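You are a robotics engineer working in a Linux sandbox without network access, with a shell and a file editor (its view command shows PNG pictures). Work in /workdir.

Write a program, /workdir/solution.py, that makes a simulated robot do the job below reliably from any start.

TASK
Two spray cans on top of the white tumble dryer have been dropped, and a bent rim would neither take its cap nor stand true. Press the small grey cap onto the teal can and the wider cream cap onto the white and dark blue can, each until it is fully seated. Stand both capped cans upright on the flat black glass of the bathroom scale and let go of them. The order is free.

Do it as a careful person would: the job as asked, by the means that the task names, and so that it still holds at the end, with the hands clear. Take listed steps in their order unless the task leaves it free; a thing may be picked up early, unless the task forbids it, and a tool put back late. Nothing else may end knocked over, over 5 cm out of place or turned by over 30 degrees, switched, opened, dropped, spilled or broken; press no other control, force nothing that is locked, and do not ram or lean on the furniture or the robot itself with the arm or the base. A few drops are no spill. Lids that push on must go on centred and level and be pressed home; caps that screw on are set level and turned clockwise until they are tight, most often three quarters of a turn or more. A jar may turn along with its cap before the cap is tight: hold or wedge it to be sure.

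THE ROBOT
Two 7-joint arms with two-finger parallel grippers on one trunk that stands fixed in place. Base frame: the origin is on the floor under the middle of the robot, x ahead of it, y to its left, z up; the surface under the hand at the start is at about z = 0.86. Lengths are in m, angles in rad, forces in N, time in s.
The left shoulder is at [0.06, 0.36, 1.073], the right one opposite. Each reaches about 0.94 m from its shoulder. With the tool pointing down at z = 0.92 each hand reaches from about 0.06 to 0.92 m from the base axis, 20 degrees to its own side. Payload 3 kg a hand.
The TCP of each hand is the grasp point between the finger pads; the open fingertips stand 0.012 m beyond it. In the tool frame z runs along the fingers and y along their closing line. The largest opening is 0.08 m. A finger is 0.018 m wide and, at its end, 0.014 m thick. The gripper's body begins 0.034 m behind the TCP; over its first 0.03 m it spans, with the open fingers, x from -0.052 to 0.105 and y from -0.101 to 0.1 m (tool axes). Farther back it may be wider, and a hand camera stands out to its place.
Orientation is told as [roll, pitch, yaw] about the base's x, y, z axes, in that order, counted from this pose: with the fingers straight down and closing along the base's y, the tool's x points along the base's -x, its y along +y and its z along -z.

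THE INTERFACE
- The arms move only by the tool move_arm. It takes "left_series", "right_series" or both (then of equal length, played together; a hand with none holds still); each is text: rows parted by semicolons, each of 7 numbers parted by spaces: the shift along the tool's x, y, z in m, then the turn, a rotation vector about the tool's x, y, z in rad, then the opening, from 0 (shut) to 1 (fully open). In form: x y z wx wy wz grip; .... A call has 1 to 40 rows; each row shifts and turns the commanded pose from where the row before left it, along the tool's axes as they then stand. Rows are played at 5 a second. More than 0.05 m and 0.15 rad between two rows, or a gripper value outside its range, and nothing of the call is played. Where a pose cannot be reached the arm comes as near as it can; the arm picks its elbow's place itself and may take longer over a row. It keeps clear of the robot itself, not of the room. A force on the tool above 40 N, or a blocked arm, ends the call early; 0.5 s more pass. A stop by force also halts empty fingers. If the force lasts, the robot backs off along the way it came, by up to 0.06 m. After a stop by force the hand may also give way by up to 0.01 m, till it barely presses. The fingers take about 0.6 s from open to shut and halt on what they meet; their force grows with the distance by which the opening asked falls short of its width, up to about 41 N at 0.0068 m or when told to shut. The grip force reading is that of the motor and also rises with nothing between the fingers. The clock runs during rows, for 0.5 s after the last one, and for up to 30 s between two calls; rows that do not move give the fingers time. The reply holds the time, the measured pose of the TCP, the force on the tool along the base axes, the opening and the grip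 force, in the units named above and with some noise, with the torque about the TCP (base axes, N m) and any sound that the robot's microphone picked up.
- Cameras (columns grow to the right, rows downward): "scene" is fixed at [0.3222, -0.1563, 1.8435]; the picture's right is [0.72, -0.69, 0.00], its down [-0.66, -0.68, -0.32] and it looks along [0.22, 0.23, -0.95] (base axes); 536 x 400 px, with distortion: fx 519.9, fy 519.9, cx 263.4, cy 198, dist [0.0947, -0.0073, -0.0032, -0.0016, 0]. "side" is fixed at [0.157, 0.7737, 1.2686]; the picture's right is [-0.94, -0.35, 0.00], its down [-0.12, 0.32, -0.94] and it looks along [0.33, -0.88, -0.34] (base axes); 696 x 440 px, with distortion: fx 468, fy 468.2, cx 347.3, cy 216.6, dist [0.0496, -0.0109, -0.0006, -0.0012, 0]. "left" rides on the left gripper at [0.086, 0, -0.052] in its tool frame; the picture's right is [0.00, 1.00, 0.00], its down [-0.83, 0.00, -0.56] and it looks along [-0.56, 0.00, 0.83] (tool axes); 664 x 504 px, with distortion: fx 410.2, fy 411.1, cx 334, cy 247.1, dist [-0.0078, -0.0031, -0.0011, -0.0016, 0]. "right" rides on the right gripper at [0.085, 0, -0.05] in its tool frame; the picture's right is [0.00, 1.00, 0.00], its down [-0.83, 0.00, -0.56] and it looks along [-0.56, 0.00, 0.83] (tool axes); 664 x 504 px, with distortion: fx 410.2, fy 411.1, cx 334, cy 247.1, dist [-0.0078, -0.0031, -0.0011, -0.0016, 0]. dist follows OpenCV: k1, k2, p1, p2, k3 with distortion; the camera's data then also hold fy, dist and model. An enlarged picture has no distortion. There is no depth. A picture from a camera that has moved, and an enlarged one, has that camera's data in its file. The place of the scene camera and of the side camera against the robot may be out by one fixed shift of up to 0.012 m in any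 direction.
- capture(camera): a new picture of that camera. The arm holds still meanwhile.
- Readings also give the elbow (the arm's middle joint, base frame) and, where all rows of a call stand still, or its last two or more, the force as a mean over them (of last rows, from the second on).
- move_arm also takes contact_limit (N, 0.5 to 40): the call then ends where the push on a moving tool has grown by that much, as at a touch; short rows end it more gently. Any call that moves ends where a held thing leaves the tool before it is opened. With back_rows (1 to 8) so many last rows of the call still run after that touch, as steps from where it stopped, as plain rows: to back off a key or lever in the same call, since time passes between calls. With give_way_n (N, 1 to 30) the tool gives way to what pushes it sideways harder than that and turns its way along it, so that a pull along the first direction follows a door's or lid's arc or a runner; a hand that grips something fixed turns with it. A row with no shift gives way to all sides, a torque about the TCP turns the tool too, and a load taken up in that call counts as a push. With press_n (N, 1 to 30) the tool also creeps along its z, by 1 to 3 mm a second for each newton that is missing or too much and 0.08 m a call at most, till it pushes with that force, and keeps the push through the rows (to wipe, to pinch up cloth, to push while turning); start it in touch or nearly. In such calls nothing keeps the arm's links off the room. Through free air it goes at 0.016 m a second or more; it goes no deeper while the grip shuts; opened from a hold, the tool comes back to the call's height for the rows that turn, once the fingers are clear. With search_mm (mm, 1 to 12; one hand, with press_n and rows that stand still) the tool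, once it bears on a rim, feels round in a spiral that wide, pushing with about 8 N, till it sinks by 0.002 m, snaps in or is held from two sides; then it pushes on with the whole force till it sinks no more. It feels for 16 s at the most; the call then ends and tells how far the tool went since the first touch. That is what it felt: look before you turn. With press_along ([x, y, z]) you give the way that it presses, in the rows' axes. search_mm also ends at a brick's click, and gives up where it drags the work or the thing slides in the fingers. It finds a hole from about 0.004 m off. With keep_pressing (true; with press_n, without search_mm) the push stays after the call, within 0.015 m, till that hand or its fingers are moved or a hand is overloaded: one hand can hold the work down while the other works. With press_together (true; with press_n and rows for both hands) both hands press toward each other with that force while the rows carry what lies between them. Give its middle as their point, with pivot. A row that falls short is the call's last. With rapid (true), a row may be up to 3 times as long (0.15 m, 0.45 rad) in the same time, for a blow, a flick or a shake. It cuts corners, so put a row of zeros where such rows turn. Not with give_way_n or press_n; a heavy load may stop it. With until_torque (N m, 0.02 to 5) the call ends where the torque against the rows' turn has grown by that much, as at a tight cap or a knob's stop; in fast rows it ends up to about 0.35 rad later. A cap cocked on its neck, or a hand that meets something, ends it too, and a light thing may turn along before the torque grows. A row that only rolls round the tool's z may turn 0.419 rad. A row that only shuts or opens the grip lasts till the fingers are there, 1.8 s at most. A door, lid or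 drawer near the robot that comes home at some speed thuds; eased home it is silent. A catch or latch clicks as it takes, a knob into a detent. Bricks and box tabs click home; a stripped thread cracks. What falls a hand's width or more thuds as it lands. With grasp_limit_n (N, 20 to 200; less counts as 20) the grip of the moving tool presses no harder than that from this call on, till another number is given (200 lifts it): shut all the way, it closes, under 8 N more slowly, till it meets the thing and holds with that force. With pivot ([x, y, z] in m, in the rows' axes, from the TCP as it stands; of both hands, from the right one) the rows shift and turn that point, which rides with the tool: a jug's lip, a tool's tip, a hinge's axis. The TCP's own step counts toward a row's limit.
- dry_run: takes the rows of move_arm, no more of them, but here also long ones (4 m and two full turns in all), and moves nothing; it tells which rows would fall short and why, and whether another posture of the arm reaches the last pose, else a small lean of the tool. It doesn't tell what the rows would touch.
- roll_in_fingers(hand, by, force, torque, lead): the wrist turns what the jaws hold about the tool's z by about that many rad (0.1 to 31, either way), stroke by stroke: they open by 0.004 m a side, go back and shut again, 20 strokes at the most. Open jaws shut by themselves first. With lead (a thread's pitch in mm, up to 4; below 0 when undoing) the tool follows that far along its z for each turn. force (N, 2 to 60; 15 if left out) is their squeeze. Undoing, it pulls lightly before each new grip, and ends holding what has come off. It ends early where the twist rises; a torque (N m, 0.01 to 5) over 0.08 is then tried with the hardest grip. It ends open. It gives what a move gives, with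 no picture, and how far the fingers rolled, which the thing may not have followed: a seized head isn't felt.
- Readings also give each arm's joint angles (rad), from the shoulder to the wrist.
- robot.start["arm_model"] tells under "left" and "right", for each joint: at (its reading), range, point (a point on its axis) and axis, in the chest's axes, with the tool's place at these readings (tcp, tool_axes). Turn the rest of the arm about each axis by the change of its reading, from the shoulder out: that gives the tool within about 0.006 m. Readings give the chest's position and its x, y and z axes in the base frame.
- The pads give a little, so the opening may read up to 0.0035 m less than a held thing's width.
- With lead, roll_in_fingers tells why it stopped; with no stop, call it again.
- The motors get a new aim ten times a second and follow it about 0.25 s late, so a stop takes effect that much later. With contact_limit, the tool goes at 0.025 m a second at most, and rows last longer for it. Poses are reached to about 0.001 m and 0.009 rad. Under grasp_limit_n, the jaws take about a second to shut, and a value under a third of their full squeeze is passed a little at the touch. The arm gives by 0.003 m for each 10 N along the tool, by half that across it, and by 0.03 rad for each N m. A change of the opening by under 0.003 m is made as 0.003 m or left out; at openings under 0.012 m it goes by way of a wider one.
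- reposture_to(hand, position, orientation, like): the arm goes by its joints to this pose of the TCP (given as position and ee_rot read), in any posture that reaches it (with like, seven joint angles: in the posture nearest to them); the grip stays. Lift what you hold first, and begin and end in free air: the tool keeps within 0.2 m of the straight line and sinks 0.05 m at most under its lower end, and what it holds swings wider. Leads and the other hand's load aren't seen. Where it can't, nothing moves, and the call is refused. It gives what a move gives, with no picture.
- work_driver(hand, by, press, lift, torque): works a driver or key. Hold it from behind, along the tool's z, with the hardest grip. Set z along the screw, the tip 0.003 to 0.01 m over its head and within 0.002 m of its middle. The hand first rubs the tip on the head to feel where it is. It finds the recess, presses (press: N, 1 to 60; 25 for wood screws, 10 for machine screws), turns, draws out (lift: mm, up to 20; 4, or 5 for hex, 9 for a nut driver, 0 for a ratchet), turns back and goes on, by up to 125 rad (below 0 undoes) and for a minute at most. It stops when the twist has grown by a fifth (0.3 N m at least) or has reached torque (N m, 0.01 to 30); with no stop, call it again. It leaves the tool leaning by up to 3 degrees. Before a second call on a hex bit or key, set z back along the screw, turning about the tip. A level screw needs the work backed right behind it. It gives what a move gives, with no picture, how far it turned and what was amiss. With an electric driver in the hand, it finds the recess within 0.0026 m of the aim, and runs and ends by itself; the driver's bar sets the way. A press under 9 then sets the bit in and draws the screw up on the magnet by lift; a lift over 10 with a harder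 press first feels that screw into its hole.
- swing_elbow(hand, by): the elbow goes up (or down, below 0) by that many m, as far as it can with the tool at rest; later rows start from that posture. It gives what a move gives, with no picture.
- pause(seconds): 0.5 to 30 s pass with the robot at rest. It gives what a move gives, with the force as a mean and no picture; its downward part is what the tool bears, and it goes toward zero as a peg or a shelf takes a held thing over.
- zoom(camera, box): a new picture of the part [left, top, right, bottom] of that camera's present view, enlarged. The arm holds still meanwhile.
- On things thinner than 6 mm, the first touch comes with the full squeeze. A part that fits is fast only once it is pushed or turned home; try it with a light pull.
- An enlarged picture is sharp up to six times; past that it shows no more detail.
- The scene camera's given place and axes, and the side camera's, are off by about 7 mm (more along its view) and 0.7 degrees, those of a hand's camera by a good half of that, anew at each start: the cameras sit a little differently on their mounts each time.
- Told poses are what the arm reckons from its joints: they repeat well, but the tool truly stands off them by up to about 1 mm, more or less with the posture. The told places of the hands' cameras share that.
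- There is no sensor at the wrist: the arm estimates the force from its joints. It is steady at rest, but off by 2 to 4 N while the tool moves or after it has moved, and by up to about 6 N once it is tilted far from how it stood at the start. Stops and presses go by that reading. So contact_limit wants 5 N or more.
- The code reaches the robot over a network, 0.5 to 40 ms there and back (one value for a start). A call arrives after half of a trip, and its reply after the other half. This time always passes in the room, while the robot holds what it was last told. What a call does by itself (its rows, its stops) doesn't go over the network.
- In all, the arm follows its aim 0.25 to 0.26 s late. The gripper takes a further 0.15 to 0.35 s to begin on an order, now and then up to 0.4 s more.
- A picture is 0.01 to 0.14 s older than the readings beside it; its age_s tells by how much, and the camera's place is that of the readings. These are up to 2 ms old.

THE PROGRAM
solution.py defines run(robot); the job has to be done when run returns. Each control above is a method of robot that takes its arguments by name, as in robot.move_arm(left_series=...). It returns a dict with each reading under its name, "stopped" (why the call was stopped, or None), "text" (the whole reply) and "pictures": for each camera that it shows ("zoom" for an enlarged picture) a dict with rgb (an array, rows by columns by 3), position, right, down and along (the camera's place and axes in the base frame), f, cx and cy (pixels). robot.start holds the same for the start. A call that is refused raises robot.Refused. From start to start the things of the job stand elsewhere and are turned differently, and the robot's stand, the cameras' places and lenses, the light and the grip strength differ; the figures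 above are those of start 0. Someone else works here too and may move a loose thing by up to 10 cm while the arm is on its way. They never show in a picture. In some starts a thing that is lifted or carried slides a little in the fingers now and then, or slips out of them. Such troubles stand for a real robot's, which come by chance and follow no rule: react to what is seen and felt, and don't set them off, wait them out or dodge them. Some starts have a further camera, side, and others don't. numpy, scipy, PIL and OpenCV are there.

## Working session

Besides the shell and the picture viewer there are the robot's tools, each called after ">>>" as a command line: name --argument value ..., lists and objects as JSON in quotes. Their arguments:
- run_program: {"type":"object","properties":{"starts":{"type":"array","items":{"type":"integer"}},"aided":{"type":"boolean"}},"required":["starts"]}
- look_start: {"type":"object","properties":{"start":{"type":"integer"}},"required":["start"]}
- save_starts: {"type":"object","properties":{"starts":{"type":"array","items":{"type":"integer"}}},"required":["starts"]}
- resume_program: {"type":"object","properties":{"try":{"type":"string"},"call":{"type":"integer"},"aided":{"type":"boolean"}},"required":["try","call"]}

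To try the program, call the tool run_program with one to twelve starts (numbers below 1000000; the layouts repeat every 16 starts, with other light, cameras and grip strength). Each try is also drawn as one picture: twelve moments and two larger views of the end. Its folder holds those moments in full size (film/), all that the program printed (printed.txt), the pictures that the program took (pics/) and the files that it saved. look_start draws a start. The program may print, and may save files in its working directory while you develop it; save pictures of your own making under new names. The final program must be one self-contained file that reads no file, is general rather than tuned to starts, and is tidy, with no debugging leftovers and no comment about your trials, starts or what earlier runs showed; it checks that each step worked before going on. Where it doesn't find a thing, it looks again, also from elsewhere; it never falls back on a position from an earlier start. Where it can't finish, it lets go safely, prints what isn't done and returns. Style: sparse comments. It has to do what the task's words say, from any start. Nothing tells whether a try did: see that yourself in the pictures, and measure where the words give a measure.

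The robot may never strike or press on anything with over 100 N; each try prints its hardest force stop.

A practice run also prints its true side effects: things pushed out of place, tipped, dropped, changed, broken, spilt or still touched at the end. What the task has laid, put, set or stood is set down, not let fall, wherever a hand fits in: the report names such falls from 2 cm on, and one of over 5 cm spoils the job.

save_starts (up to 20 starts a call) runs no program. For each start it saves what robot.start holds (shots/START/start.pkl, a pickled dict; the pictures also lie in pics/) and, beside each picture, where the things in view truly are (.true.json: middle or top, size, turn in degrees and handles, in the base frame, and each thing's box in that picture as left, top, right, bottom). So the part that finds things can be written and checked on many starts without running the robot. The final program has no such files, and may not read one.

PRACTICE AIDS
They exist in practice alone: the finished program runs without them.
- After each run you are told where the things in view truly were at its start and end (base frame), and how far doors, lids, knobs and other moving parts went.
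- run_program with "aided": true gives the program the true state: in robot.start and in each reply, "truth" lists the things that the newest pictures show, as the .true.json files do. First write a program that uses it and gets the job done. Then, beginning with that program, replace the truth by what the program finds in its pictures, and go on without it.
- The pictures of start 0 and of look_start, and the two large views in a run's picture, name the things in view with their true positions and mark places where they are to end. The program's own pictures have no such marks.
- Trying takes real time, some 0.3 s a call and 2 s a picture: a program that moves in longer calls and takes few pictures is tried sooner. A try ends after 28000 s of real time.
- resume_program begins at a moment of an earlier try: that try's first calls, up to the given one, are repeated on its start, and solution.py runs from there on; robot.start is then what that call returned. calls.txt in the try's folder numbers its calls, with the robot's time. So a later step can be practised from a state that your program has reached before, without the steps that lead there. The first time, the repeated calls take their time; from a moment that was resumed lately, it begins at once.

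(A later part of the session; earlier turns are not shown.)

>>> run_program --starts '[1036,1037,1038,1039,1040,1041,1042,1043,1044,1045,1046,1047]' --aided false

```text
start 1036: the program ran to its end; ended at 216 s after 142 calls; force stops 0; side effects: none; picture: runs/041_start1036/film.png
truly, at the start (base frame, m): air freshener bottle middle [0.392, -0.041, 0.94], turned 159.0 degrees; bathroom scale pan top [0.612, 0.176, 0.874], turned 90.0 degrees; air freshener can middle [0.5, -0.049, 0.947], turned 148.0 degrees; air freshener nozzle middle [0.392, -0.041, 1.041], slid to -0.0 (shut 0.0, open 0.004); air freshener cap middle [0.47, -0.12, 0.87], turned 90.0 degrees; ironing press lid middle [0.722, -0.6, 1.165], turned to 61.7 degrees (shut 0.0, open 62.0); laundry tongs middle [0.36, -0.424, 0.875], turned 90.0 degrees; linen napkin middle [0.646, -0.596, 0.971], its own corners [[0.761, -0.725, 0.971], [0.77, -0.491, 0.972], [0.548, -0.476, 0.971], [0.538, -0.711, 0.972]], 100% lying open; bathroom scale middle [0.63, 0.176, 0.862], turned 90.0 degrees
truly, at the end (base frame, m): air freshener bottle middle [0.551, 0.178, 0.964], turned -156.0 degrees; bathroom scale pan top [0.612, 0.176, 0.874], turned 90.0 degrees; air freshener can middle [0.66, 0.098, 0.971], turned 152.0 degrees; laundry tongs middle [0.36, -0.424, 0.875], turned 90.0 degrees
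truly, parts that move: air freshener nozzle slides from 0 (shut) to 4 (open) mm: -0 at the start, -0 to -0 on the way, -0 at the end; ironing press lid turns from 0 (shut) to 62 (open) degrees: 61.7 at the start, 61.7 to 61.7 on the way, 61.7 at the end; tumble dryer power button slides from 0 (shut) to 2 (open) mm: -0 at the start, -0 to -0 on the way, -0 at the end; tumble dryer start button slides from 0 (shut) to 2 (open) mm: -0 at the start, -0 to -0 on the way, -0 at the end; tumble dryer program dial turns from 0 (shut) to 315 (open) degrees: -0 at the start, -0 to -0 on the way, -0 at the end; tumble dryer water tank slides from 0 (shut) to 200 (open) mm: 0 at the start, 0 to 0 on the way, 0 at the end
Setback: the teal can slid in the fingers
Setback: the teal can slid in the fingers

start 1037: the program ran to its end; ended at 193 s after 116 calls; force stops 0; side effects: none; picture: runs/041_start1037/film.png
truly, at the start (base frame, m): air freshener bottle middle [0.486, -0.013, 0.94], turned -76.0 degrees; bathroom scale pan top [0.7, 0.24, 0.874], turned 90.0 degrees; air freshener can middle [0.652, -0.072, 0.947], turned -82.0 degrees; air freshener nozzle middle [0.486, -0.013, 1.041], slid to -0.0 (shut 0.0, open 0.004); air freshener cap middle [0.52, -0.12, 0.87], turned 90.0 degrees; bathroom scale middle [0.718, 0.24, 0.862], turned 90.0 degrees; laundry tongs middle [0.41, -0.424, 0.875], turned 90.0 degrees
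truly, at the end (base frame, m): air freshener bottle middle [0.642, 0.164, 0.964], turned -68.0 degrees; bathroom scale pan top [0.7, 0.24, 0.874], turned 90.0 degrees; air freshener can middle [0.751, 0.165, 0.971], turned -61.0 degrees; laundry tongs middle [0.41, -0.424, 0.875], turned 90.0 degrees
truly, parts that move: air freshener nozzle slides from 0 (shut) to 4 (open) mm: -0 at the start, -0 to -0 on the way, -0 at the end; tumble dryer power button slides from 0 (shut) to 2 (open) mm: -0 at the start, -0 to -0 on the way, -0 at the end; tumble dryer start button slides from 0 (shut) to 2 (open) mm: -0 at the start, -0 to -0 on the way, -0 at the end; tumble dryer program dial turns from 0 (shut) to 315 (open) degrees: -0 at the start, -0 to -0 on the way, -0 at the end; tumble dryer water tank slides from 0 (shut) to 200 (open) mm: 0 at the start, 0 to 0 on the way, 0 at the end
Setback: no room to take the cream cap

start 1038: the program ran to its end; ended at 161 s after 105 calls; force stops 0; side effects: none; picture: runs/041_start1038/film.png
truly, at the start (base frame, m): air freshener bottle middle [0.427, 0.009, 0.94], turned 175.0 degrees; bathroom scale pan top [0.492, 0.29, 0.874], turned 90.0 degrees; air freshener can middle [0.713, -0.066, 0.947], turned -10.0 degrees; air freshener nozzle middle [0.427, 0.009, 1.041], slid to -0.0 (shut 0.0, open 0.004); air freshener cap middle [0.47, -0.07, 0.87], turned 90.0 degrees; lid middle [0.61, 0.06, 0.876], turned 90.0 degrees; bathroom scale middle [0.51, 0.29, 0.862], turned 90.0 degrees; laundry tongs middle [0.36, -0.374, 0.875], turned 90.0 degrees
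truly, at the end (base frame, m): air freshener bottle middle [0.433, 0.21, 0.964], turned -177.0 degrees; bathroom scale pan top [0.492, 0.29, 0.874], turned 90.0 degrees; air freshener can middle [0.542, 0.211, 0.971], turned 1.0 degrees; laundry tongs middle [0.36, -0.374, 0.875], turned 90.0 degrees; air freshener cap middle [0.433, 0.21, 1.067], turned 161.0 degrees; air freshener nozzle middle [0.433, 0.21, 1.065], slid to -0.0 (shut 0.0, open 0.004); ironing press lid middle [0.722, -0.55, 1.165], turned to 61.7 degrees (shut 0.0, open 62.0)
truly, parts that move: air freshener nozzle slides from 0 (shut) to 4 (open) mm: -0 at the start, -0 to -0 on the way, -0 at the end; ironing press lid turns from 0 (shut) to 62 (open) degrees: 61.7 at the start, 61.7 to 61.7 on the way, 61.7 at the end; tumble dryer start button slides from 0 (shut) to 2 (open) mm: -0 at the start, -0 to -0 on the way, -0 at the end; tumble dryer power button slides from 0 (shut) to 2 (open) mm: -0 at the start, -0 to -0 on the way, -0 at the end; tumble dryer program dial turns from 0 (shut) to 315 (open) degrees: -0 at the start, -0 to -0 on the way, -0 at the end; tumble dryer water tank slides from 0 (shut) to 200 (open) mm: 0 at the start, 0 to 0 on the way, 0 at the end

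start 1039: the program ran to its end; ended at 203 s after 125 calls; force stops 0; side effects: none; picture: runs/041_start1039/film.png
truly, at the start (base frame, m): air freshener bottle middle [0.529, 0.019, 0.94], turned 179.0 degrees; bathroom scale pan top [0.714, 0.29, 0.874], turned 90.0 degrees; air freshener can middle [0.607, -0.003, 0.947], turned -85.0 degrees; air freshener nozzle middle [0.529, 0.019, 1.041], slid to -0.0 (shut 0.0, open 0.004); ironing press lid middle [0.672, -0.55, 1.165], turned to 61.7 degrees (shut 0.0, open 62.0); bathroom scale middle [0.732, 0.29, 0.862], turned 90.0 degrees; air freshener cap middle [0.42, -0.07, 0.87], turned 90.0 degrees
truly, at the end (base frame, m): air freshener bottle middle [0.652, 0.373, 0.964], turned -149.0 degrees; bathroom scale pan top [0.714, 0.29, 0.874], turned 90.0 degrees; air freshener can middle [0.654, 0.213, 0.971], turned -66.0 degrees; ironing press lid middle [0.672, -0.55, 1.165], turned to 61.7 degrees (shut 0.0, open 62.0); laundry tongs middle [0.311, -0.374, 0.875], turned 90.0 degrees; air freshener cap middle [0.652, 0.373, 1.067], turned 81.0 degrees; air freshener nozzle middle [0.652, 0.373, 1.065], slid to -0.0 (shut 0.0, open 0.004); linen napkin middle [0.596, -0.546, 0.971], its own corners [[0.711, -0.674, 0.971], [0.72, -0.441, 0.972], [0.498, -0.426, 0.971], [0.488, -0.661, 0.972]], 100% lying open
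truly, parts that move: air freshener nozzle slides from 0 (shut) to 4 (open) mm: -0 at the start, -0 to -0 on the way, -0 at the end; ironing press lid turns from 0 (shut) to 62 (open) degrees: 61.7 at the start, 61.7 to 61.7 on the way, 61.7 at the end; tumble dryer start button slides from 0 (shut) to 2 (open) mm: -0 at the start, -0 to -0 on the way, -0 at the end; tumble dryer power button slides from 0 (shut) to 2 (open) mm: -0 at the start, -0 to -0 on the way, -0 at the end; tumble dryer program dial turns from 0 (shut) to 315 (open) degrees: -0 at the start, -0 to -0 on the way, -0 at the end; tumble dryer water tank slides from 0 (shut) to 200 (open) mm: 0 at the start, 0 to 0 on the way, 0 at the end
Setback: the teal can slid in the fingers

start 1040: the program ran to its end; ended at 168 s after 110 calls; force stops 0; side effects: none; picture: runs/041_start1040/film.png
truly, at the start (base frame, m): air freshener bottle middle [0.508, -0.017, 0.94], turned 97.0 degrees; bathroom scale pan top [0.526, 0.24, 0.874], turned 90.0 degrees; air freshener can middle [0.761, -0.134, 0.947], turned -110.0 degrees; air freshener nozzle middle [0.508, -0.017, 1.041], slid to -0.0 (shut 0.0, open 0.004); bathroom scale middle [0.544, 0.24, 0.862], turned 90.0 degrees; air freshener cap middle [0.42, -0.12, 0.87], turned 90.0 degrees; lid middle [0.644, 0.01, 0.876], turned 90.0 degrees; laundry tongs middle [0.311, -0.424, 0.875], turned 90.0 degrees; ironing press lid middle [0.672, -0.6, 1.165], turned to 61.7 degrees (shut 0.0, open 62.0); linen napkin middle [0.596, -0.596, 0.971], its own corners [[0.711, -0.724, 0.971], [0.72, -0.491, 0.972], [0.498, -0.476, 0.971], [0.488, -0.711, 0.972]], 100% lying open
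truly, at the end (base frame, m): air freshener bottle middle [0.471, 0.239, 0.964], turned 106.0 degrees; bathroom scale pan top [0.526, 0.24, 0.874], turned 90.0 degrees; air freshener can middle [0.582, 0.16, 0.971], turned -113.0 degrees; air freshener cap middle [0.471, 0.239, 1.067], turned 102.0 degrees; ironing press lid middle [0.672, -0.6, 1.165], turned to 61.7 degrees (shut 0.0, open 62.0); air freshener nozzle middle [0.471, 0.239, 1.065], slid to -0.0 (shut 0.0, open 0.004); laundry tongs middle [0.311, -0.424, 0.875], turned 90.0 degrees
truly, parts that move: air freshener nozzle slides from 0 (shut) to 4 (open) mm: -0 at the start, -0 to -0 on the way, -0 at the end; ironing press lid turns from 0 (shut) to 62 (open) degrees: 61.7 at the start, 61.7 to 61.7 on the way, 61.7 at the end; tumble dryer start button slides from 0 (shut) to 2 (open) mm: -0 at the start, -0 to -0 on the way, -0 at the end; tumble dryer power button slides from 0 (shut) to 2 (open) mm: -0 at the start, -0 to -0 on the way, -0 at the end; tumble dryer program dial turns from 0 (shut) to 315 (open) degrees: -0 at the start, -0 to -0 on the way, -0 at the end; tumble dryer water tank slides from 0 (shut) to 200 (open) mm: 0 at the start, 0 to 0 on the way, 0 at the end

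start 1041: the program ran to its end; ended at 165 s after 105 calls; force stops 0; side effects: none; picture: runs/041_start1041/film.png
truly, at the start (base frame, m): air freshener bottle middle [0.588, -0.058, 0.94], turned 83.0 degrees; bathroom scale pan top [0.587, 0.24, 0.874], turned 90.0 degrees; air freshener can middle [0.681, -0.111, 0.947], turned 58.0 degrees; air freshener nozzle middle [0.588, -0.058, 1.041], slid to -0.0 (shut 0.0, open 0.004); bathroom scale middle [0.605, 0.24, 0.862], turned 90.0 degrees; lid middle [0.705, 0.01, 0.876], turned 90.0 degrees; softener bottle middle [0.855, 0.221, 1.526], turned -98.0 degrees; softener bottle middle [0.857, 0.129, 1.526], turned -96.0 degrees; air freshener cap middle [0.52, -0.12, 0.87], turned 90.0 degrees; white vinegar bottle middle [0.861, 0.03, 1.526], turned -96.0 degrees; citric acid jar middle [0.856, -0.402, 1.47], turned -93.0 degrees
truly, at the end (base frame, m): air freshener bottle middle [0.636, 0.237, 0.964], turned 95.0 degrees; bathroom scale pan top [0.587, 0.24, 0.874], turned 90.0 degrees; air freshener can middle [0.527, 0.157, 0.971], turned 55.0 degrees; laundry tongs middle [0.41, -0.424, 0.875], turned 90.0 degrees
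truly, parts that move: air freshener nozzle slides from 0 (shut) to 4 (open) mm: -0 at the start, -0 to -0 on the way, -0 at the end; tumble dryer start button slides from 0 (shut) to 2 (open) mm: -0 at the start, -0 to -0 on the way, -0 at the end; tumble dryer power button slides from 0 (shut) to 2 (open) mm: -0 at the start, -0 to -0 on the way, -0 at the end; tumble dryer program dial turns from 0 (shut) to 315 (open) degrees: -0 at the start, -0 to -0 on the way, -0 at the end; tumble dryer water tank slides from 0 (shut) to 200 (open) mm: 0 at the start, 0 to 0 on the way, 0 at the end

start 1042: the program ran to its end; ended at 161 s after 102 calls; force stops 0; side effects: none; picture: runs/041_start1042/film.png
truly, at the start (base frame, m): air freshener bottle middle [0.612, 0.013, 0.94], turned 150.0 degrees; bathroom scale pan top [0.575, 0.24, 0.874], turned 90.0 degrees; air freshener can middle [0.73, -0.116, 0.947], turned 63.0 degrees; air freshener nozzle middle [0.612, 0.013, 1.041], slid to -0.0 (shut 0.0, open 0.004); bathroom scale middle [0.593, 0.24, 0.862], turned 90.0 degrees; air freshener cap middle [0.47, -0.12, 0.87], turned 90.0 degrees; lid middle [0.693, 0.01, 0.876], turned 90.0 degrees
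truly, at the end (base frame, m): air freshener bottle middle [0.518, 0.155, 0.964], turned 142.0 degrees; bathroom scale pan top [0.575, 0.24, 0.874], turned 90.0 degrees; air freshener can middle [0.629, 0.156, 0.971], turned 86.0 degrees; laundry tongs middle [0.361, -0.424, 0.875], turned 90.0 degrees
truly, parts that move: air freshener nozzle slides from 0 (shut) to 4 (open) mm: -0 at the start, -0 to -0 on the way, -0 at the end; tumble dryer start button slides from 0 (shut) to 2 (open) mm: -0 at the start, -0 to -0 on the way, -0 at the end; tumble dryer power button slides from 0 (shut) to 2 (open) mm: -0 at the start, -0 to -0 on the way, -0 at the end; tumble dryer program dial turns from 0 (shut) to 315 (open) degrees: -0 at the start, -0 to -0 on the way, -0 at the end; tumble dryer water tank slides from 0 (shut) to 200 (open) mm: 0 at the start, 0 to 0 on the way, 0 at the end

start 1043: the program ran to its end; ended at 228 s after 127 calls; force stops 0; side effects: none; picture: runs/041_start1043/film.png
truly, at the start (base frame, m): air freshener bottle middle [0.524, 0.022, 0.94], turned -79.0 degrees; bathroom scale pan top [0.741, 0.24, 0.874], turned 90.0 degrees; air freshener can middle [0.769, -0.12, 0.947], turned 18.0 degrees; air freshener nozzle middle [0.524, 0.022, 1.041], slid to -0.0 (shut 0.0, open 0.004); ironing press lid middle [0.722, -0.6, 1.165], turned to 61.7 degrees (shut 0.0, open 62.0); air freshener cap middle [0.47, -0.12, 0.87], turned 90.0 degrees; linen napkin middle [0.646, -0.596, 0.971], its own corners [[0.761, -0.724, 0.971], [0.77, -0.491, 0.972], [0.548, -0.476, 0.971], [0.538, -0.711, 0.972]], 100% lying open
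truly, at the end (base frame, m): air freshener bottle middle [0.677, 0.321, 0.964], turned -47.0 degrees; bathroom scale pan top [0.741, 0.24, 0.874], turned 90.0 degrees; air freshener can middle [0.73, 0.16, 0.971], turned 36.0 degrees; laundry tongs middle [0.361, -0.424, 0.875], turned 90.0 degrees
truly, parts that move: air freshener nozzle slides from 0 (shut) to 4 (open) mm: -0 at the start, -0 to -0 on the way, -0 at the end; ironing press lid turns from 0 (shut) to 62 (open) degrees: 61.7 at the start, 61.7 to 61.7 on the way, 61.7 at the end; tumble dryer start button slides from 0 (shut) to 2 (open) mm: -0 at the start, -0 to -0 on the way, -0 at the end; tumble dryer power button slides from 0 (shut) to 2 (open) mm: -0 at the start, -0 to -0 on the way, -0 at the end; tumble dryer program dial turns from 0 (shut) to 315 (open) degrees: -0 at the start, -0 to -0 on the way, -0 at the end; tumble dryer water tank slides from 0 (shut) to 200 (open) mm: 0 at the start, 0 to 0 on the way, 0 at the end
Setback: the blue can slid in the fingers

start 1044: the program ran to its end; ended at 164 s after 106 calls; force stops 0; side effects: none; picture: runs/041_start1044/film.png
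truly, at the start (base frame, m): air freshener bottle middle [0.633, -0.048, 0.94], turned -23.0 degrees; bathroom scale pan top [0.593, 0.24, 0.874], turned 90.0 degrees; air freshener can middle [0.778, -0.119, 0.947], turned 37.0 degrees; air freshener nozzle middle [0.633, -0.048, 1.041], slid to -0.0 (shut 0.0, open 0.004); ironing press lid middle [0.772, -0.6, 1.165], turned to 61.7 degrees (shut 0.0, open 62.0); air freshener cap middle [0.52, -0.12, 0.87], turned 90.0 degrees; linen napkin middle [0.696, -0.596, 0.971], its own corners [[0.811, -0.725, 0.971], [0.82, -0.491, 0.972], [0.598, -0.476, 0.971], [0.588, -0.711, 0.972]], 100% lying open; bathroom scale middle [0.611, 0.24, 0.862], turned 90.0 degrees; laundry tongs middle [0.41, -0.424, 0.875], turned 90.0 degrees
truly, at the end (base frame, m): air freshener bottle middle [0.53, 0.16, 0.964], turned -25.0 degrees; bathroom scale pan top [0.593, 0.24, 0.874], turned 90.0 degrees; air freshener can middle [0.642, 0.16, 0.971], turned 60.0 degrees; laundry tongs middle [0.41, -0.424, 0.875], turned 90.0 degrees
truly, parts that move: air freshener nozzle slides from 0 (shut) to 4 (open) mm: -0 at the start, -0 to -0 on the way, -0 at the end; ironing press lid turns from 0 (shut) to 62 (open) degrees: 61.7 at the start, 61.7 to 61.7 on the way, 61.7 at the end; tumble dryer start button slides from 0 (shut) to 2 (open) mm: -0 at the start, -0 to -0 on the way, -0 at the end; tumble dryer power button slides from 0 (shut) to 2 (open) mm: -0 at the start, -0 to -0 on the way, -0 at the end; tumble dryer program dial turns from 0 (shut) to 315 (open) degrees: -0 at the start, -0 to -0 on the way, -0 at the end; tumble dryer water tank slides from 0 (shut) to 200 (open) mm: 0 at the start, 0 to 0 on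 the way, 0 at the end

start 1045: the program ran to its end; ended at 190 s after 110 calls; force stops 0; side effects: none; picture: runs/041_start1045/film.png
truly, at the start (base frame, m): air freshener bottle middle [0.489, 0.133, 0.94], turned 104.0 degrees; bathroom scale pan top [0.758, 0.24, 0.874], turned 90.0 degrees; air freshener can middle [0.761, -0.141, 0.947], turned 77.0 degrees; air freshener nozzle middle [0.489, 0.133, 1.041], slid to -0.0 (shut 0.0, open 0.004); hand wash bottle middle [0.808, -0.072, 1.495], turned -82.0 degrees; soap flakes jar middle [0.806, -0.281, 1.47], turned -85.0 degrees; wash booster bottle middle [0.812, -0.179, 1.516], turned -88.0 degrees; air freshener cap middle [0.47, -0.12, 0.87], turned 90.0 degrees; bathroom scale middle [0.776, 0.24, 0.862], turned 90.0 degrees; white vinegar bottle middle [0.811, 0.03, 1.526], turned -96.0 degrees
truly, at the end (base frame, m): air freshener bottle middle [0.697, 0.321, 0.964], turned 113.0 degrees; bathroom scale pan top [0.758, 0.24, 0.874], turned 90.0 degrees; air freshener can middle [0.696, 0.162, 0.971], turned 69.0 degrees; laundry tongs middle [0.361, -0.424, 0.875], turned 90.0 degrees
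truly, parts that move: air freshener nozzle slides from 0 (shut) to 4 (open) mm: -0 at the start, -0 to -0 on the way, -0 at the end; tumble dryer start button slides from 0 (shut) to 2 (open) mm: -0 at the start, -0 to -0 on the way, -0 at the end; tumble dryer power button slides from 0 (shut) to 2 (open) mm: -0 at the start, -0 to -0 on the way, -0 at the end; tumble dryer program dial turns from 0 (shut) to 315 (open) degrees: -0 at the start, -0 to -0 on the way, -0 at the end; tumble dryer water tank slides from 0 (shut) to 200 (open) mm: 0 at the start, 0 to 0 on the way, 0 at the end

start 1046: the program ran to its end; ended at 191 s after 121 calls; force stops 0; side effects: none; picture: runs/041_start1046/film.png
truly, at the start (base frame, m): air freshener bottle middle [0.564, -0.139, 0.94], turned -87.0 degrees; bathroom scale pan top [0.649, 0.24, 0.874], turned 90.0 degrees; air freshener can middle [0.844, -0.096, 0.947], turned 122.0 degrees; air freshener nozzle middle [0.564, -0.139, 1.041], slid to -0.0 (shut 0.0, open 0.004); bathroom scale middle [0.667, 0.24, 0.862], turned 90.0 degrees; wash booster bottle middle [0.812, -0.179, 1.516], turned -88.0 degrees; white vinegar bottle middle [0.811, 0.03, 1.526], turned -96.0 degrees; air freshener cap middle [0.47, -0.12, 0.87], turned 90.0 degrees; hand wash bottle middle [0.808, -0.073, 1.495], turned -82.0 degrees; ironing press lid middle [0.722, -0.6, 1.165], turned to 61.7 degrees (shut 0.0, open 62.0); lid middle [0.767, 0.01, 0.876], turned 90.0 degrees; linen napkin middle [0.646, -0.596, 0.971], its own corners [[0.761, -0.725, 0.971], [0.77, -0.491, 0.972], [0.548, -0.476, 0.971], [0.538, -0.711, 0.972]], 100% lying open
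truly, at the end (base frame, m): air freshener bottle middle [0.594, 0.16, 0.964], turned -82.0 degrees; bathroom scale pan top [0.649, 0.24, 0.874], turned 90.0 degrees; air freshener can middle [0.703, 0.16, 0.971], turned 127.0 degrees; laundry tongs middle [0.36, -0.424, 0.875], turned 90.0 degrees
truly, parts that move: air freshener nozzle slides from 0 (shut) to 4 (open) mm: -0 at the start, -0 to -0 on the way, -0 at the end; ironing press lid turns from 0 (shut) to 62 (open) degrees: 61.7 at the start, 61.7 to 61.7 on the way, 61.7 at the end; tumble dryer power button slides from 0 (shut) to 2 (open) mm: -0 at the start, -0 to -0 on the way, -0 at the end; tumble dryer water tank slides from 0 (shut) to 200 (open) mm: 0 at the start, 0 to 0 on the way, 0 at the end; tumble dryer program dial turns from 0 (shut) to 315 (open) degrees: -0 at the start, -0 to -0 on the way, -0 at the end; tumble dryer start button slides from 0 (shut) to 2 (open) mm: -0 at the start, -0 to -0 on the way, -0 at the end

start 1047: the program ran to its end; ended at 189 s after 122 calls; force stops 0; side effects: none; picture: runs/041_start1047/film.png
truly, at the start (base frame, m): air freshener bottle middle [0.561, 0.068, 0.94], turned 16.0 degrees; bathroom scale pan top [0.658, 0.29, 0.874], turned 90.0 degrees; air freshener can middle [0.587, -0.043, 0.947], turned -166.0 degrees; air freshener nozzle middle [0.561, 0.068, 1.041], slid to -0.0 (shut 0.0, open 0.004); air freshener cap middle [0.47, -0.07, 0.87], turned 90.0 degrees; ironing press lid middle [0.722, -0.55, 1.165], turned to 61.7 degrees (shut 0.0, open 62.0); linen napkin middle [0.646, -0.546, 0.971], its own corners [[0.761, -0.674, 0.971], [0.77, -0.441, 0.972], [0.548, -0.426, 0.971], [0.538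, -0.661, 0.972]], 100% lying open; laundry tongs middle [0.361, -0.374, 0.875], turned 90.0 degrees; bathroom scale middle [0.676, 0.29, 0.862], turned 90.0 degrees; ironing press middle [0.68, -0.55, 0.945], turned -90.0 degrees
truly, at the end (base frame, m): air freshener bottle middle [0.601, 0.21, 0.964], turned 74.0 degrees; bathroom scale pan top [0.658, 0.29, 0.874], turned 90.0 degrees; air freshener can middle [0.712, 0.21, 0.971], turned -156.0 degrees; laundry tongs middle [0.361, -0.374, 0.875], turned 90.0 degrees; ironing press lid middle [0.722, -0.55, 1.165], turned to 61.7 degrees (shut 0.0, open 62.0)
truly, parts that move: air freshener nozzle slides from 0 (shut) to 4 (open) mm: -0 at the start, -0 to -0 on the way, -0 at the end; ironing press lid turns from 0 (shut) to 62 (open) degrees: 61.7 at the start, 61.7 to 61.7 on the way, 61.7 at the end; tumble dryer start button slides from 0 (shut) to 2 (open) mm: -0 at the start, -0 to -0 on the way, -0 at the end; tumble dryer power button slides from 0 (shut) to 2 (open) mm: -0 at the start, -0 to -0 on the way, -0 at the end; tumble dryer program dial turns from 0 (shut) to 315 (open) degrees: -0 at the start, -0 to -0 on the way, -0 at the end; tumble dryer water tank slides from 0 (shut) to 200 (open) mm: 0 at the start, 0 to 0 on the way, 0 at the end
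Setback: the teal can slid in the fingers
```

```bash
cd /workdir && ls runs/041_start1036 runs/041_start1036/film && cat mont.py && cat runs/041_start10*/printed.txt
```

```text
runs/041_start1036:
calls.txt
film
film.png
pics
printed.txt
solution.py

runs/041_start1036/film:
00_0s.png
01_29s.png
02_46s.png
03_65s.png
04_77s.png
05_94s.png
06_104s.png
07_123s.png
08_138s.png
09_169s.png
10_193s.png
11_216s.png
import sys,cv2,numpy as np
def mont(files,out,cols,w=500):
    ims=[]
    for f in files:
        im=cv2.imread(f)
        if im is None: im=np.zeros((300,400,3),np.uint8)
        h=int(w*0.76)
        s=min(w/im.shape[1],h/im.shape[0])
        im=cv2.resize(im,None,fx=s,fy=s,interpolation=cv2.INTER_AREA)
        c=np.zeros((h,w,3),np.uint8); c[:im.shape[0],:im.shape[1]]=im[:h,:w]
        cv2.putText(c,f[-34:],(3,14),0,0.45,(0,255,255),1)
        ims.append(c)
    while len(ims)%cols: ims.append(np.zeros_like(ims[0]))
    cv2.imwrite(out,np.vstack([np.hstack(ims[i:i+cols]) for i in range(0,len(ims),cols)]))
if __name__=='__main__':
    mont(sys.argv[4:],sys.argv[1],int(sys.argv[2]),int(sys.argv[3]))
Setback: the teal can slid in the fingers
Setback: the teal can slid in the fingers
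Setback: no room to take the cream cap
Setback: the teal can slid in the fingers
Setback: the blue can slid in the fingers
Setback: the teal can slid in the fingers
```

View /workdir/runs/041_start1036/film.png

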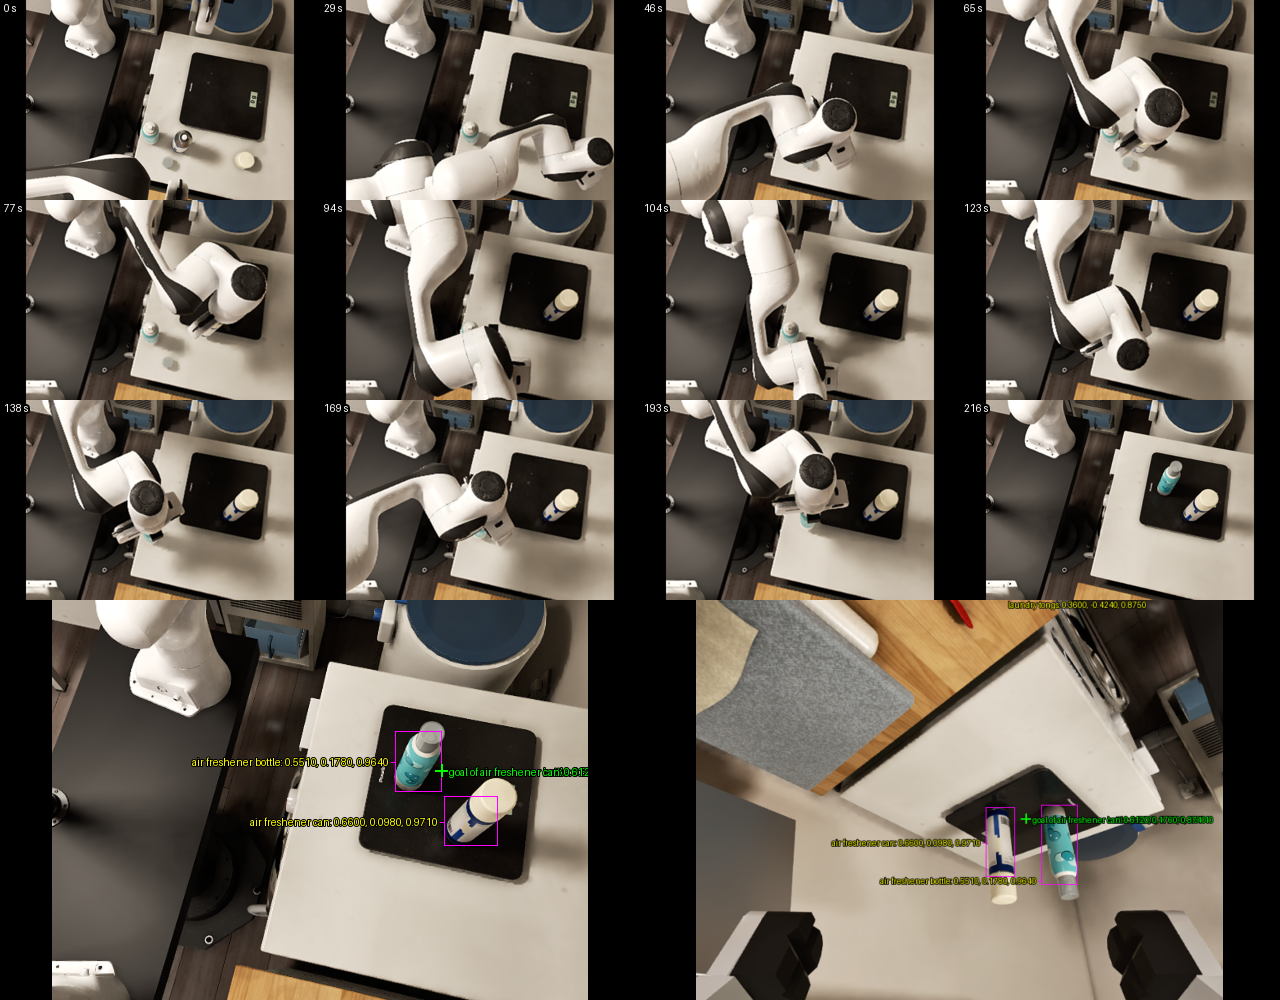

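```bash
cd /workdir && python - <<'E'
import cv2,glob,numpy as np
ims=[]
for d in sorted(glob.glob('runs/041_start10*')):
    f=sorted(glob.glob(d+'/film/*.png'))[-1]
    im=cv2.imread(f); im=cv2.resize(im,(480,358),interpolation=cv2.INTER_AREA)
    cv2.putText(im,d[-4:],(3,18),0,0.6,(0,255,255),2); ims.append(im)
cv2.imwrite('m_end041.png',np.vstack([np.hstack(ims[i:i+4]) for i in range(0,12,4)]))
E
head -c 1200 runs/041_start1038/calls.txt; echo; for d in runs/041_start10*; do echo $d $(grep -ci snap $d/calls.txt) $(grep -ci thud $d/calls.txt) $(cmp $d/solution.py solution.py && echo same); done
```

```text
1 4.0 s move_arm
2 7.6 s move_arm
3 9.1 s pause
4 9.2 s capture
5 9.2 s capture
6 22.2 s move_arm
7 22.3 s capture
8 22.4 s capture
9 24.7 s move_arm
10 24.7 s capture
11 24.8 s capture
12 27.4 s move_arm
13 30.0 s move_arm
14 31.6 s move_arm
15 33.4 s move_arm
16 38.0 s move_arm
17 38.1 s capture
18 38.2 s capture
19 40.2 s move_arm
20 41.5 s move_arm
21 46.9 s move_arm
22 48.4 s move_arm
23 49.9 s move_arm
24 51.5 s move_arm
25 53.2 s move_arm
26 53.3 s capture
27 53.4 s capture
28 56.1 s move_arm
29 56.2 s capture
30 56.3 s capture
31 58.0 s move_arm
32 60.5 s move_arm
33 62.1 s move_arm
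34 63.9 s move_arm
35 63.9 s capture
36 66.3 s move_arm
37 66.3 s capture
38 68.7 s move_arm
39 68.7 s capture
40 70.9 s move_arm
41 71.0 s capture
42 73.2 s move_arm
43 73.3 s capture
44 73.9 s capture
45 74.1 s capture
46 78.1 s move_arm
47 79.2 s move_arm
48 81.0 s move_arm
49 81.0 s capture
50 81.1 s capture
51 85.2 s move_arm
52 89.7 s move_arm
53 89.8 s capture
54 89.9 s capture
55 92.2 s move_arm
56 92.3 s capture
57 92.4 s capture
58 94.0 s move_arm
59 96.6 s move_arm
60 98.9 s move_arm
61 100.6 s move_arm
62 105.1 s move_arm
63 105.2 s capture
64 105.3 s capture
65 107.2 s move_arm
66 1
runs/041_start1036 0 0 same
runs/041_start1037 0 0 same
runs/041_start1038 0 0 same
runs/041_start1039 0 0 same
runs/041_start1040 0 0 same
runs/041_start1041 0 0 same
runs/041_start1042 0 0 same
runs/041_start1043 0 0 same
runs/041_start1044 0 0 same
runs/041_start1045 0 0 same
runs/041_start1046 0 0 same
runs/041_start1047 0 0 same
```

View /workdir/m_end041.png

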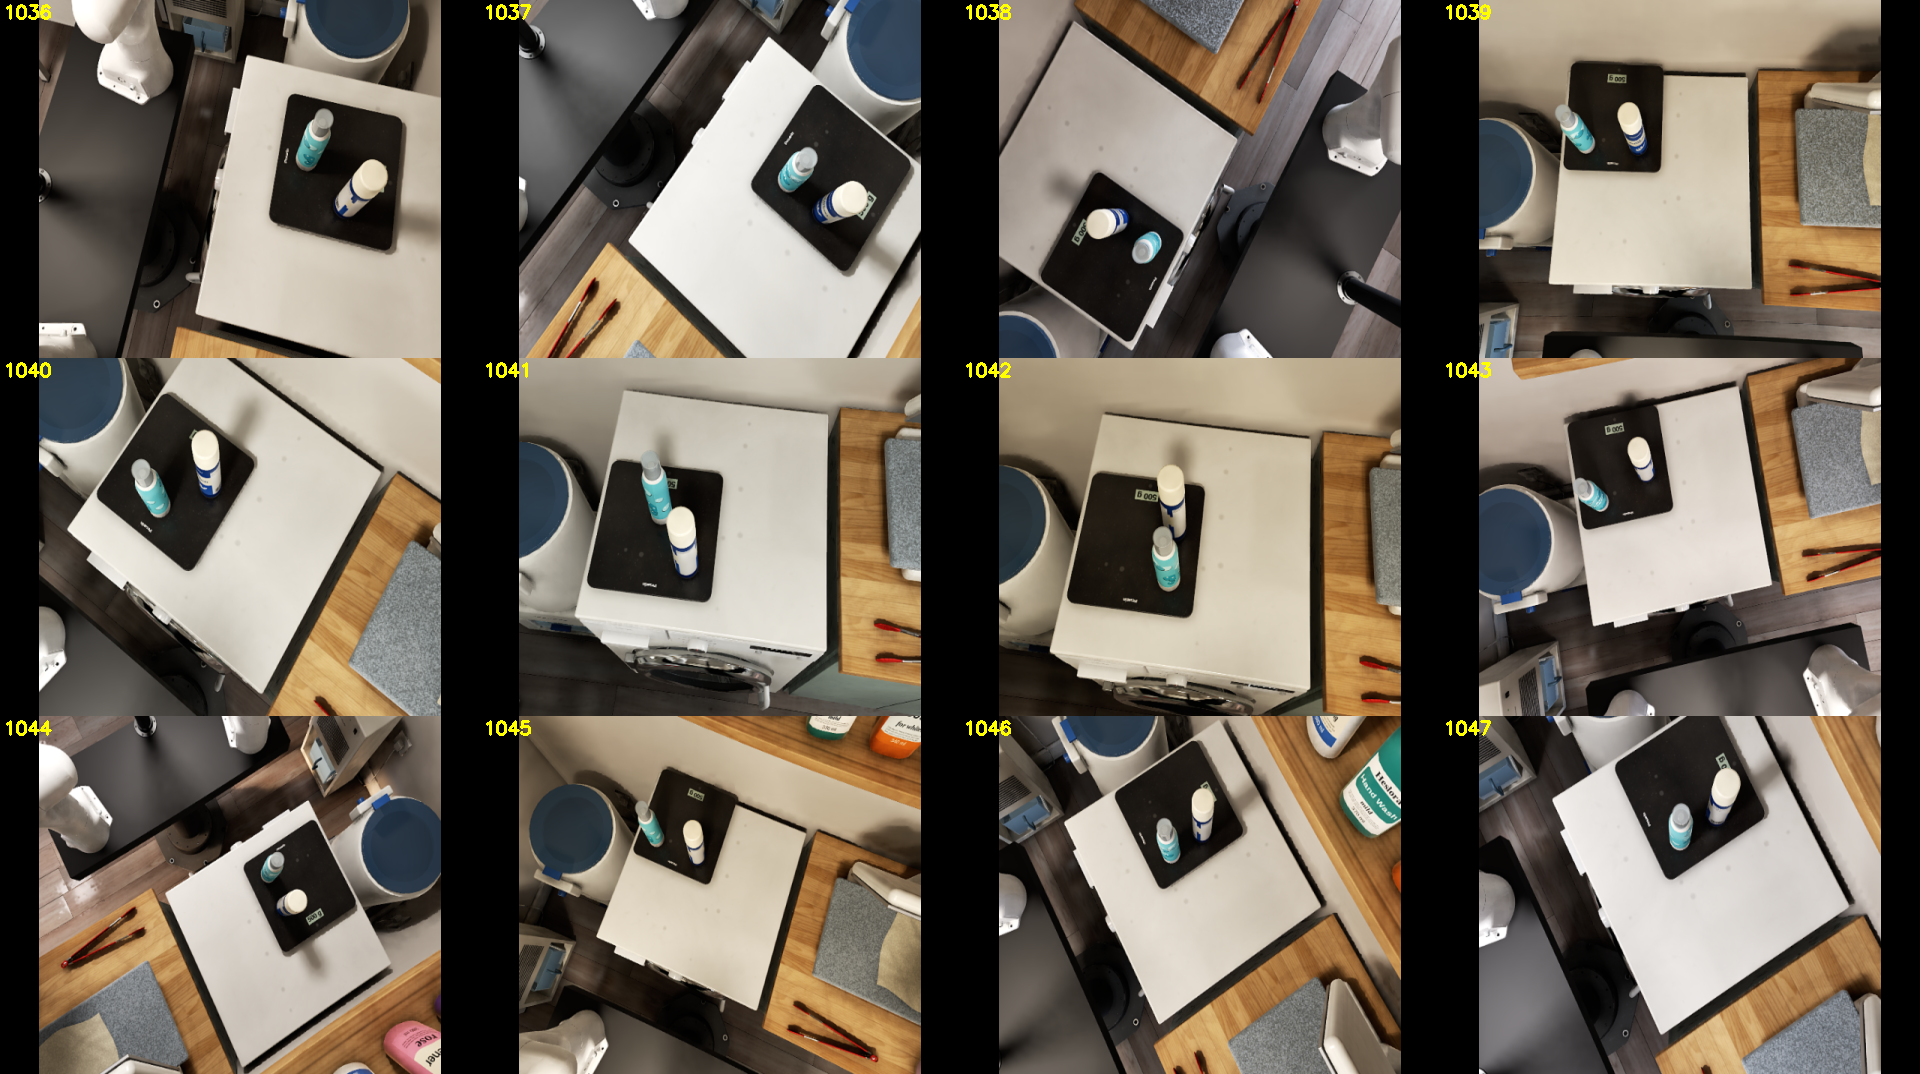

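```bash
cd /workdir && md5sum solution.py final_c.py runs/033_start1024/solution.py && python -m py_compile solution.py && grep -nE '^(import|from) ' solution.py; grep -nE 'open\(|truth|imwrite|\.pkl|np\.load|\.json' solution.py; grep -nE '^\s*#|  # ' solution.py; cat runs/033_start10*/printed.txt; grep -l . runs/033_start10*/printed.txt runs/041_start10*/printed.txt
```

```text
c4ec4ba098a321081c011f809829c2f1  solution.py
c4ec4ba098a321081c011f809829c2f1  final_c.py
c4ec4ba098a321081c011f809829c2f1  runs/033_start1024/solution.py
7:import copy
8:from collections import namedtuple
10:import cv2
11:import numpy as np
12:from scipy.spatial.transform import Rotation as Rot
127:# Outlines as (height, radius) from the foot up.
141:# Boxes to keep off, from the middle of the dryer's top: counter, press, wall, shelf and its bracket.
293:# A grip's angle is the hand's lean when the held thing stands upright.
301:# The elbow's angle where the arm is stretched out, and the least that a plan may use.
767:# Each thing's rims from the foot up: height, radius, and how plainly the rim shows (-1: never).
777:# The least product of edge fit and tint fit at which a thing counts as seen from afar; the least close edge fit.
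931:# The edges of one open finger that its hand's camera sees, in the tool frame.
962:    # Band k, the one below rim k, faces the eye where the cosine of the way round exceeds its limit.
1159:        # Its wall's inner edge lies level with the open end, but shows a little deeper through the top.
1162:    # Its hollow is much darker than its wall just across the rim.
1216:        # The evidence for the way from each cap's open end to its top.
1400:# Where a cap that lands on its can's collar is tried next: (way round, distance).
1630:        # The push outlasts its call, so it is eased off before the fingers open.
Setback: the blue can slid in the fingers
Setback: the teal can is not where it was
Setback: the teal can is not where it was
Setback: the teal can is not where it was
Setback: the teal can is not where it was
Setback: stopped in row 4 (right hand): the force on the tool passed its limit at 40 N (the readings are from after the stop); the commanded pose is now the measured one
Setback: the cream cap has moved
Setback: the teal can slid in the fingers
runs/033_start1027/printed.txt
runs/033_start1028/printed.txt
runs/041_start1036/printed.txt
runs/041_start1037/printed.txt
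runs/041_start1039/printed.txt
runs/041_start1043/printed.txt
runs/041_start1047/printed.txt
```

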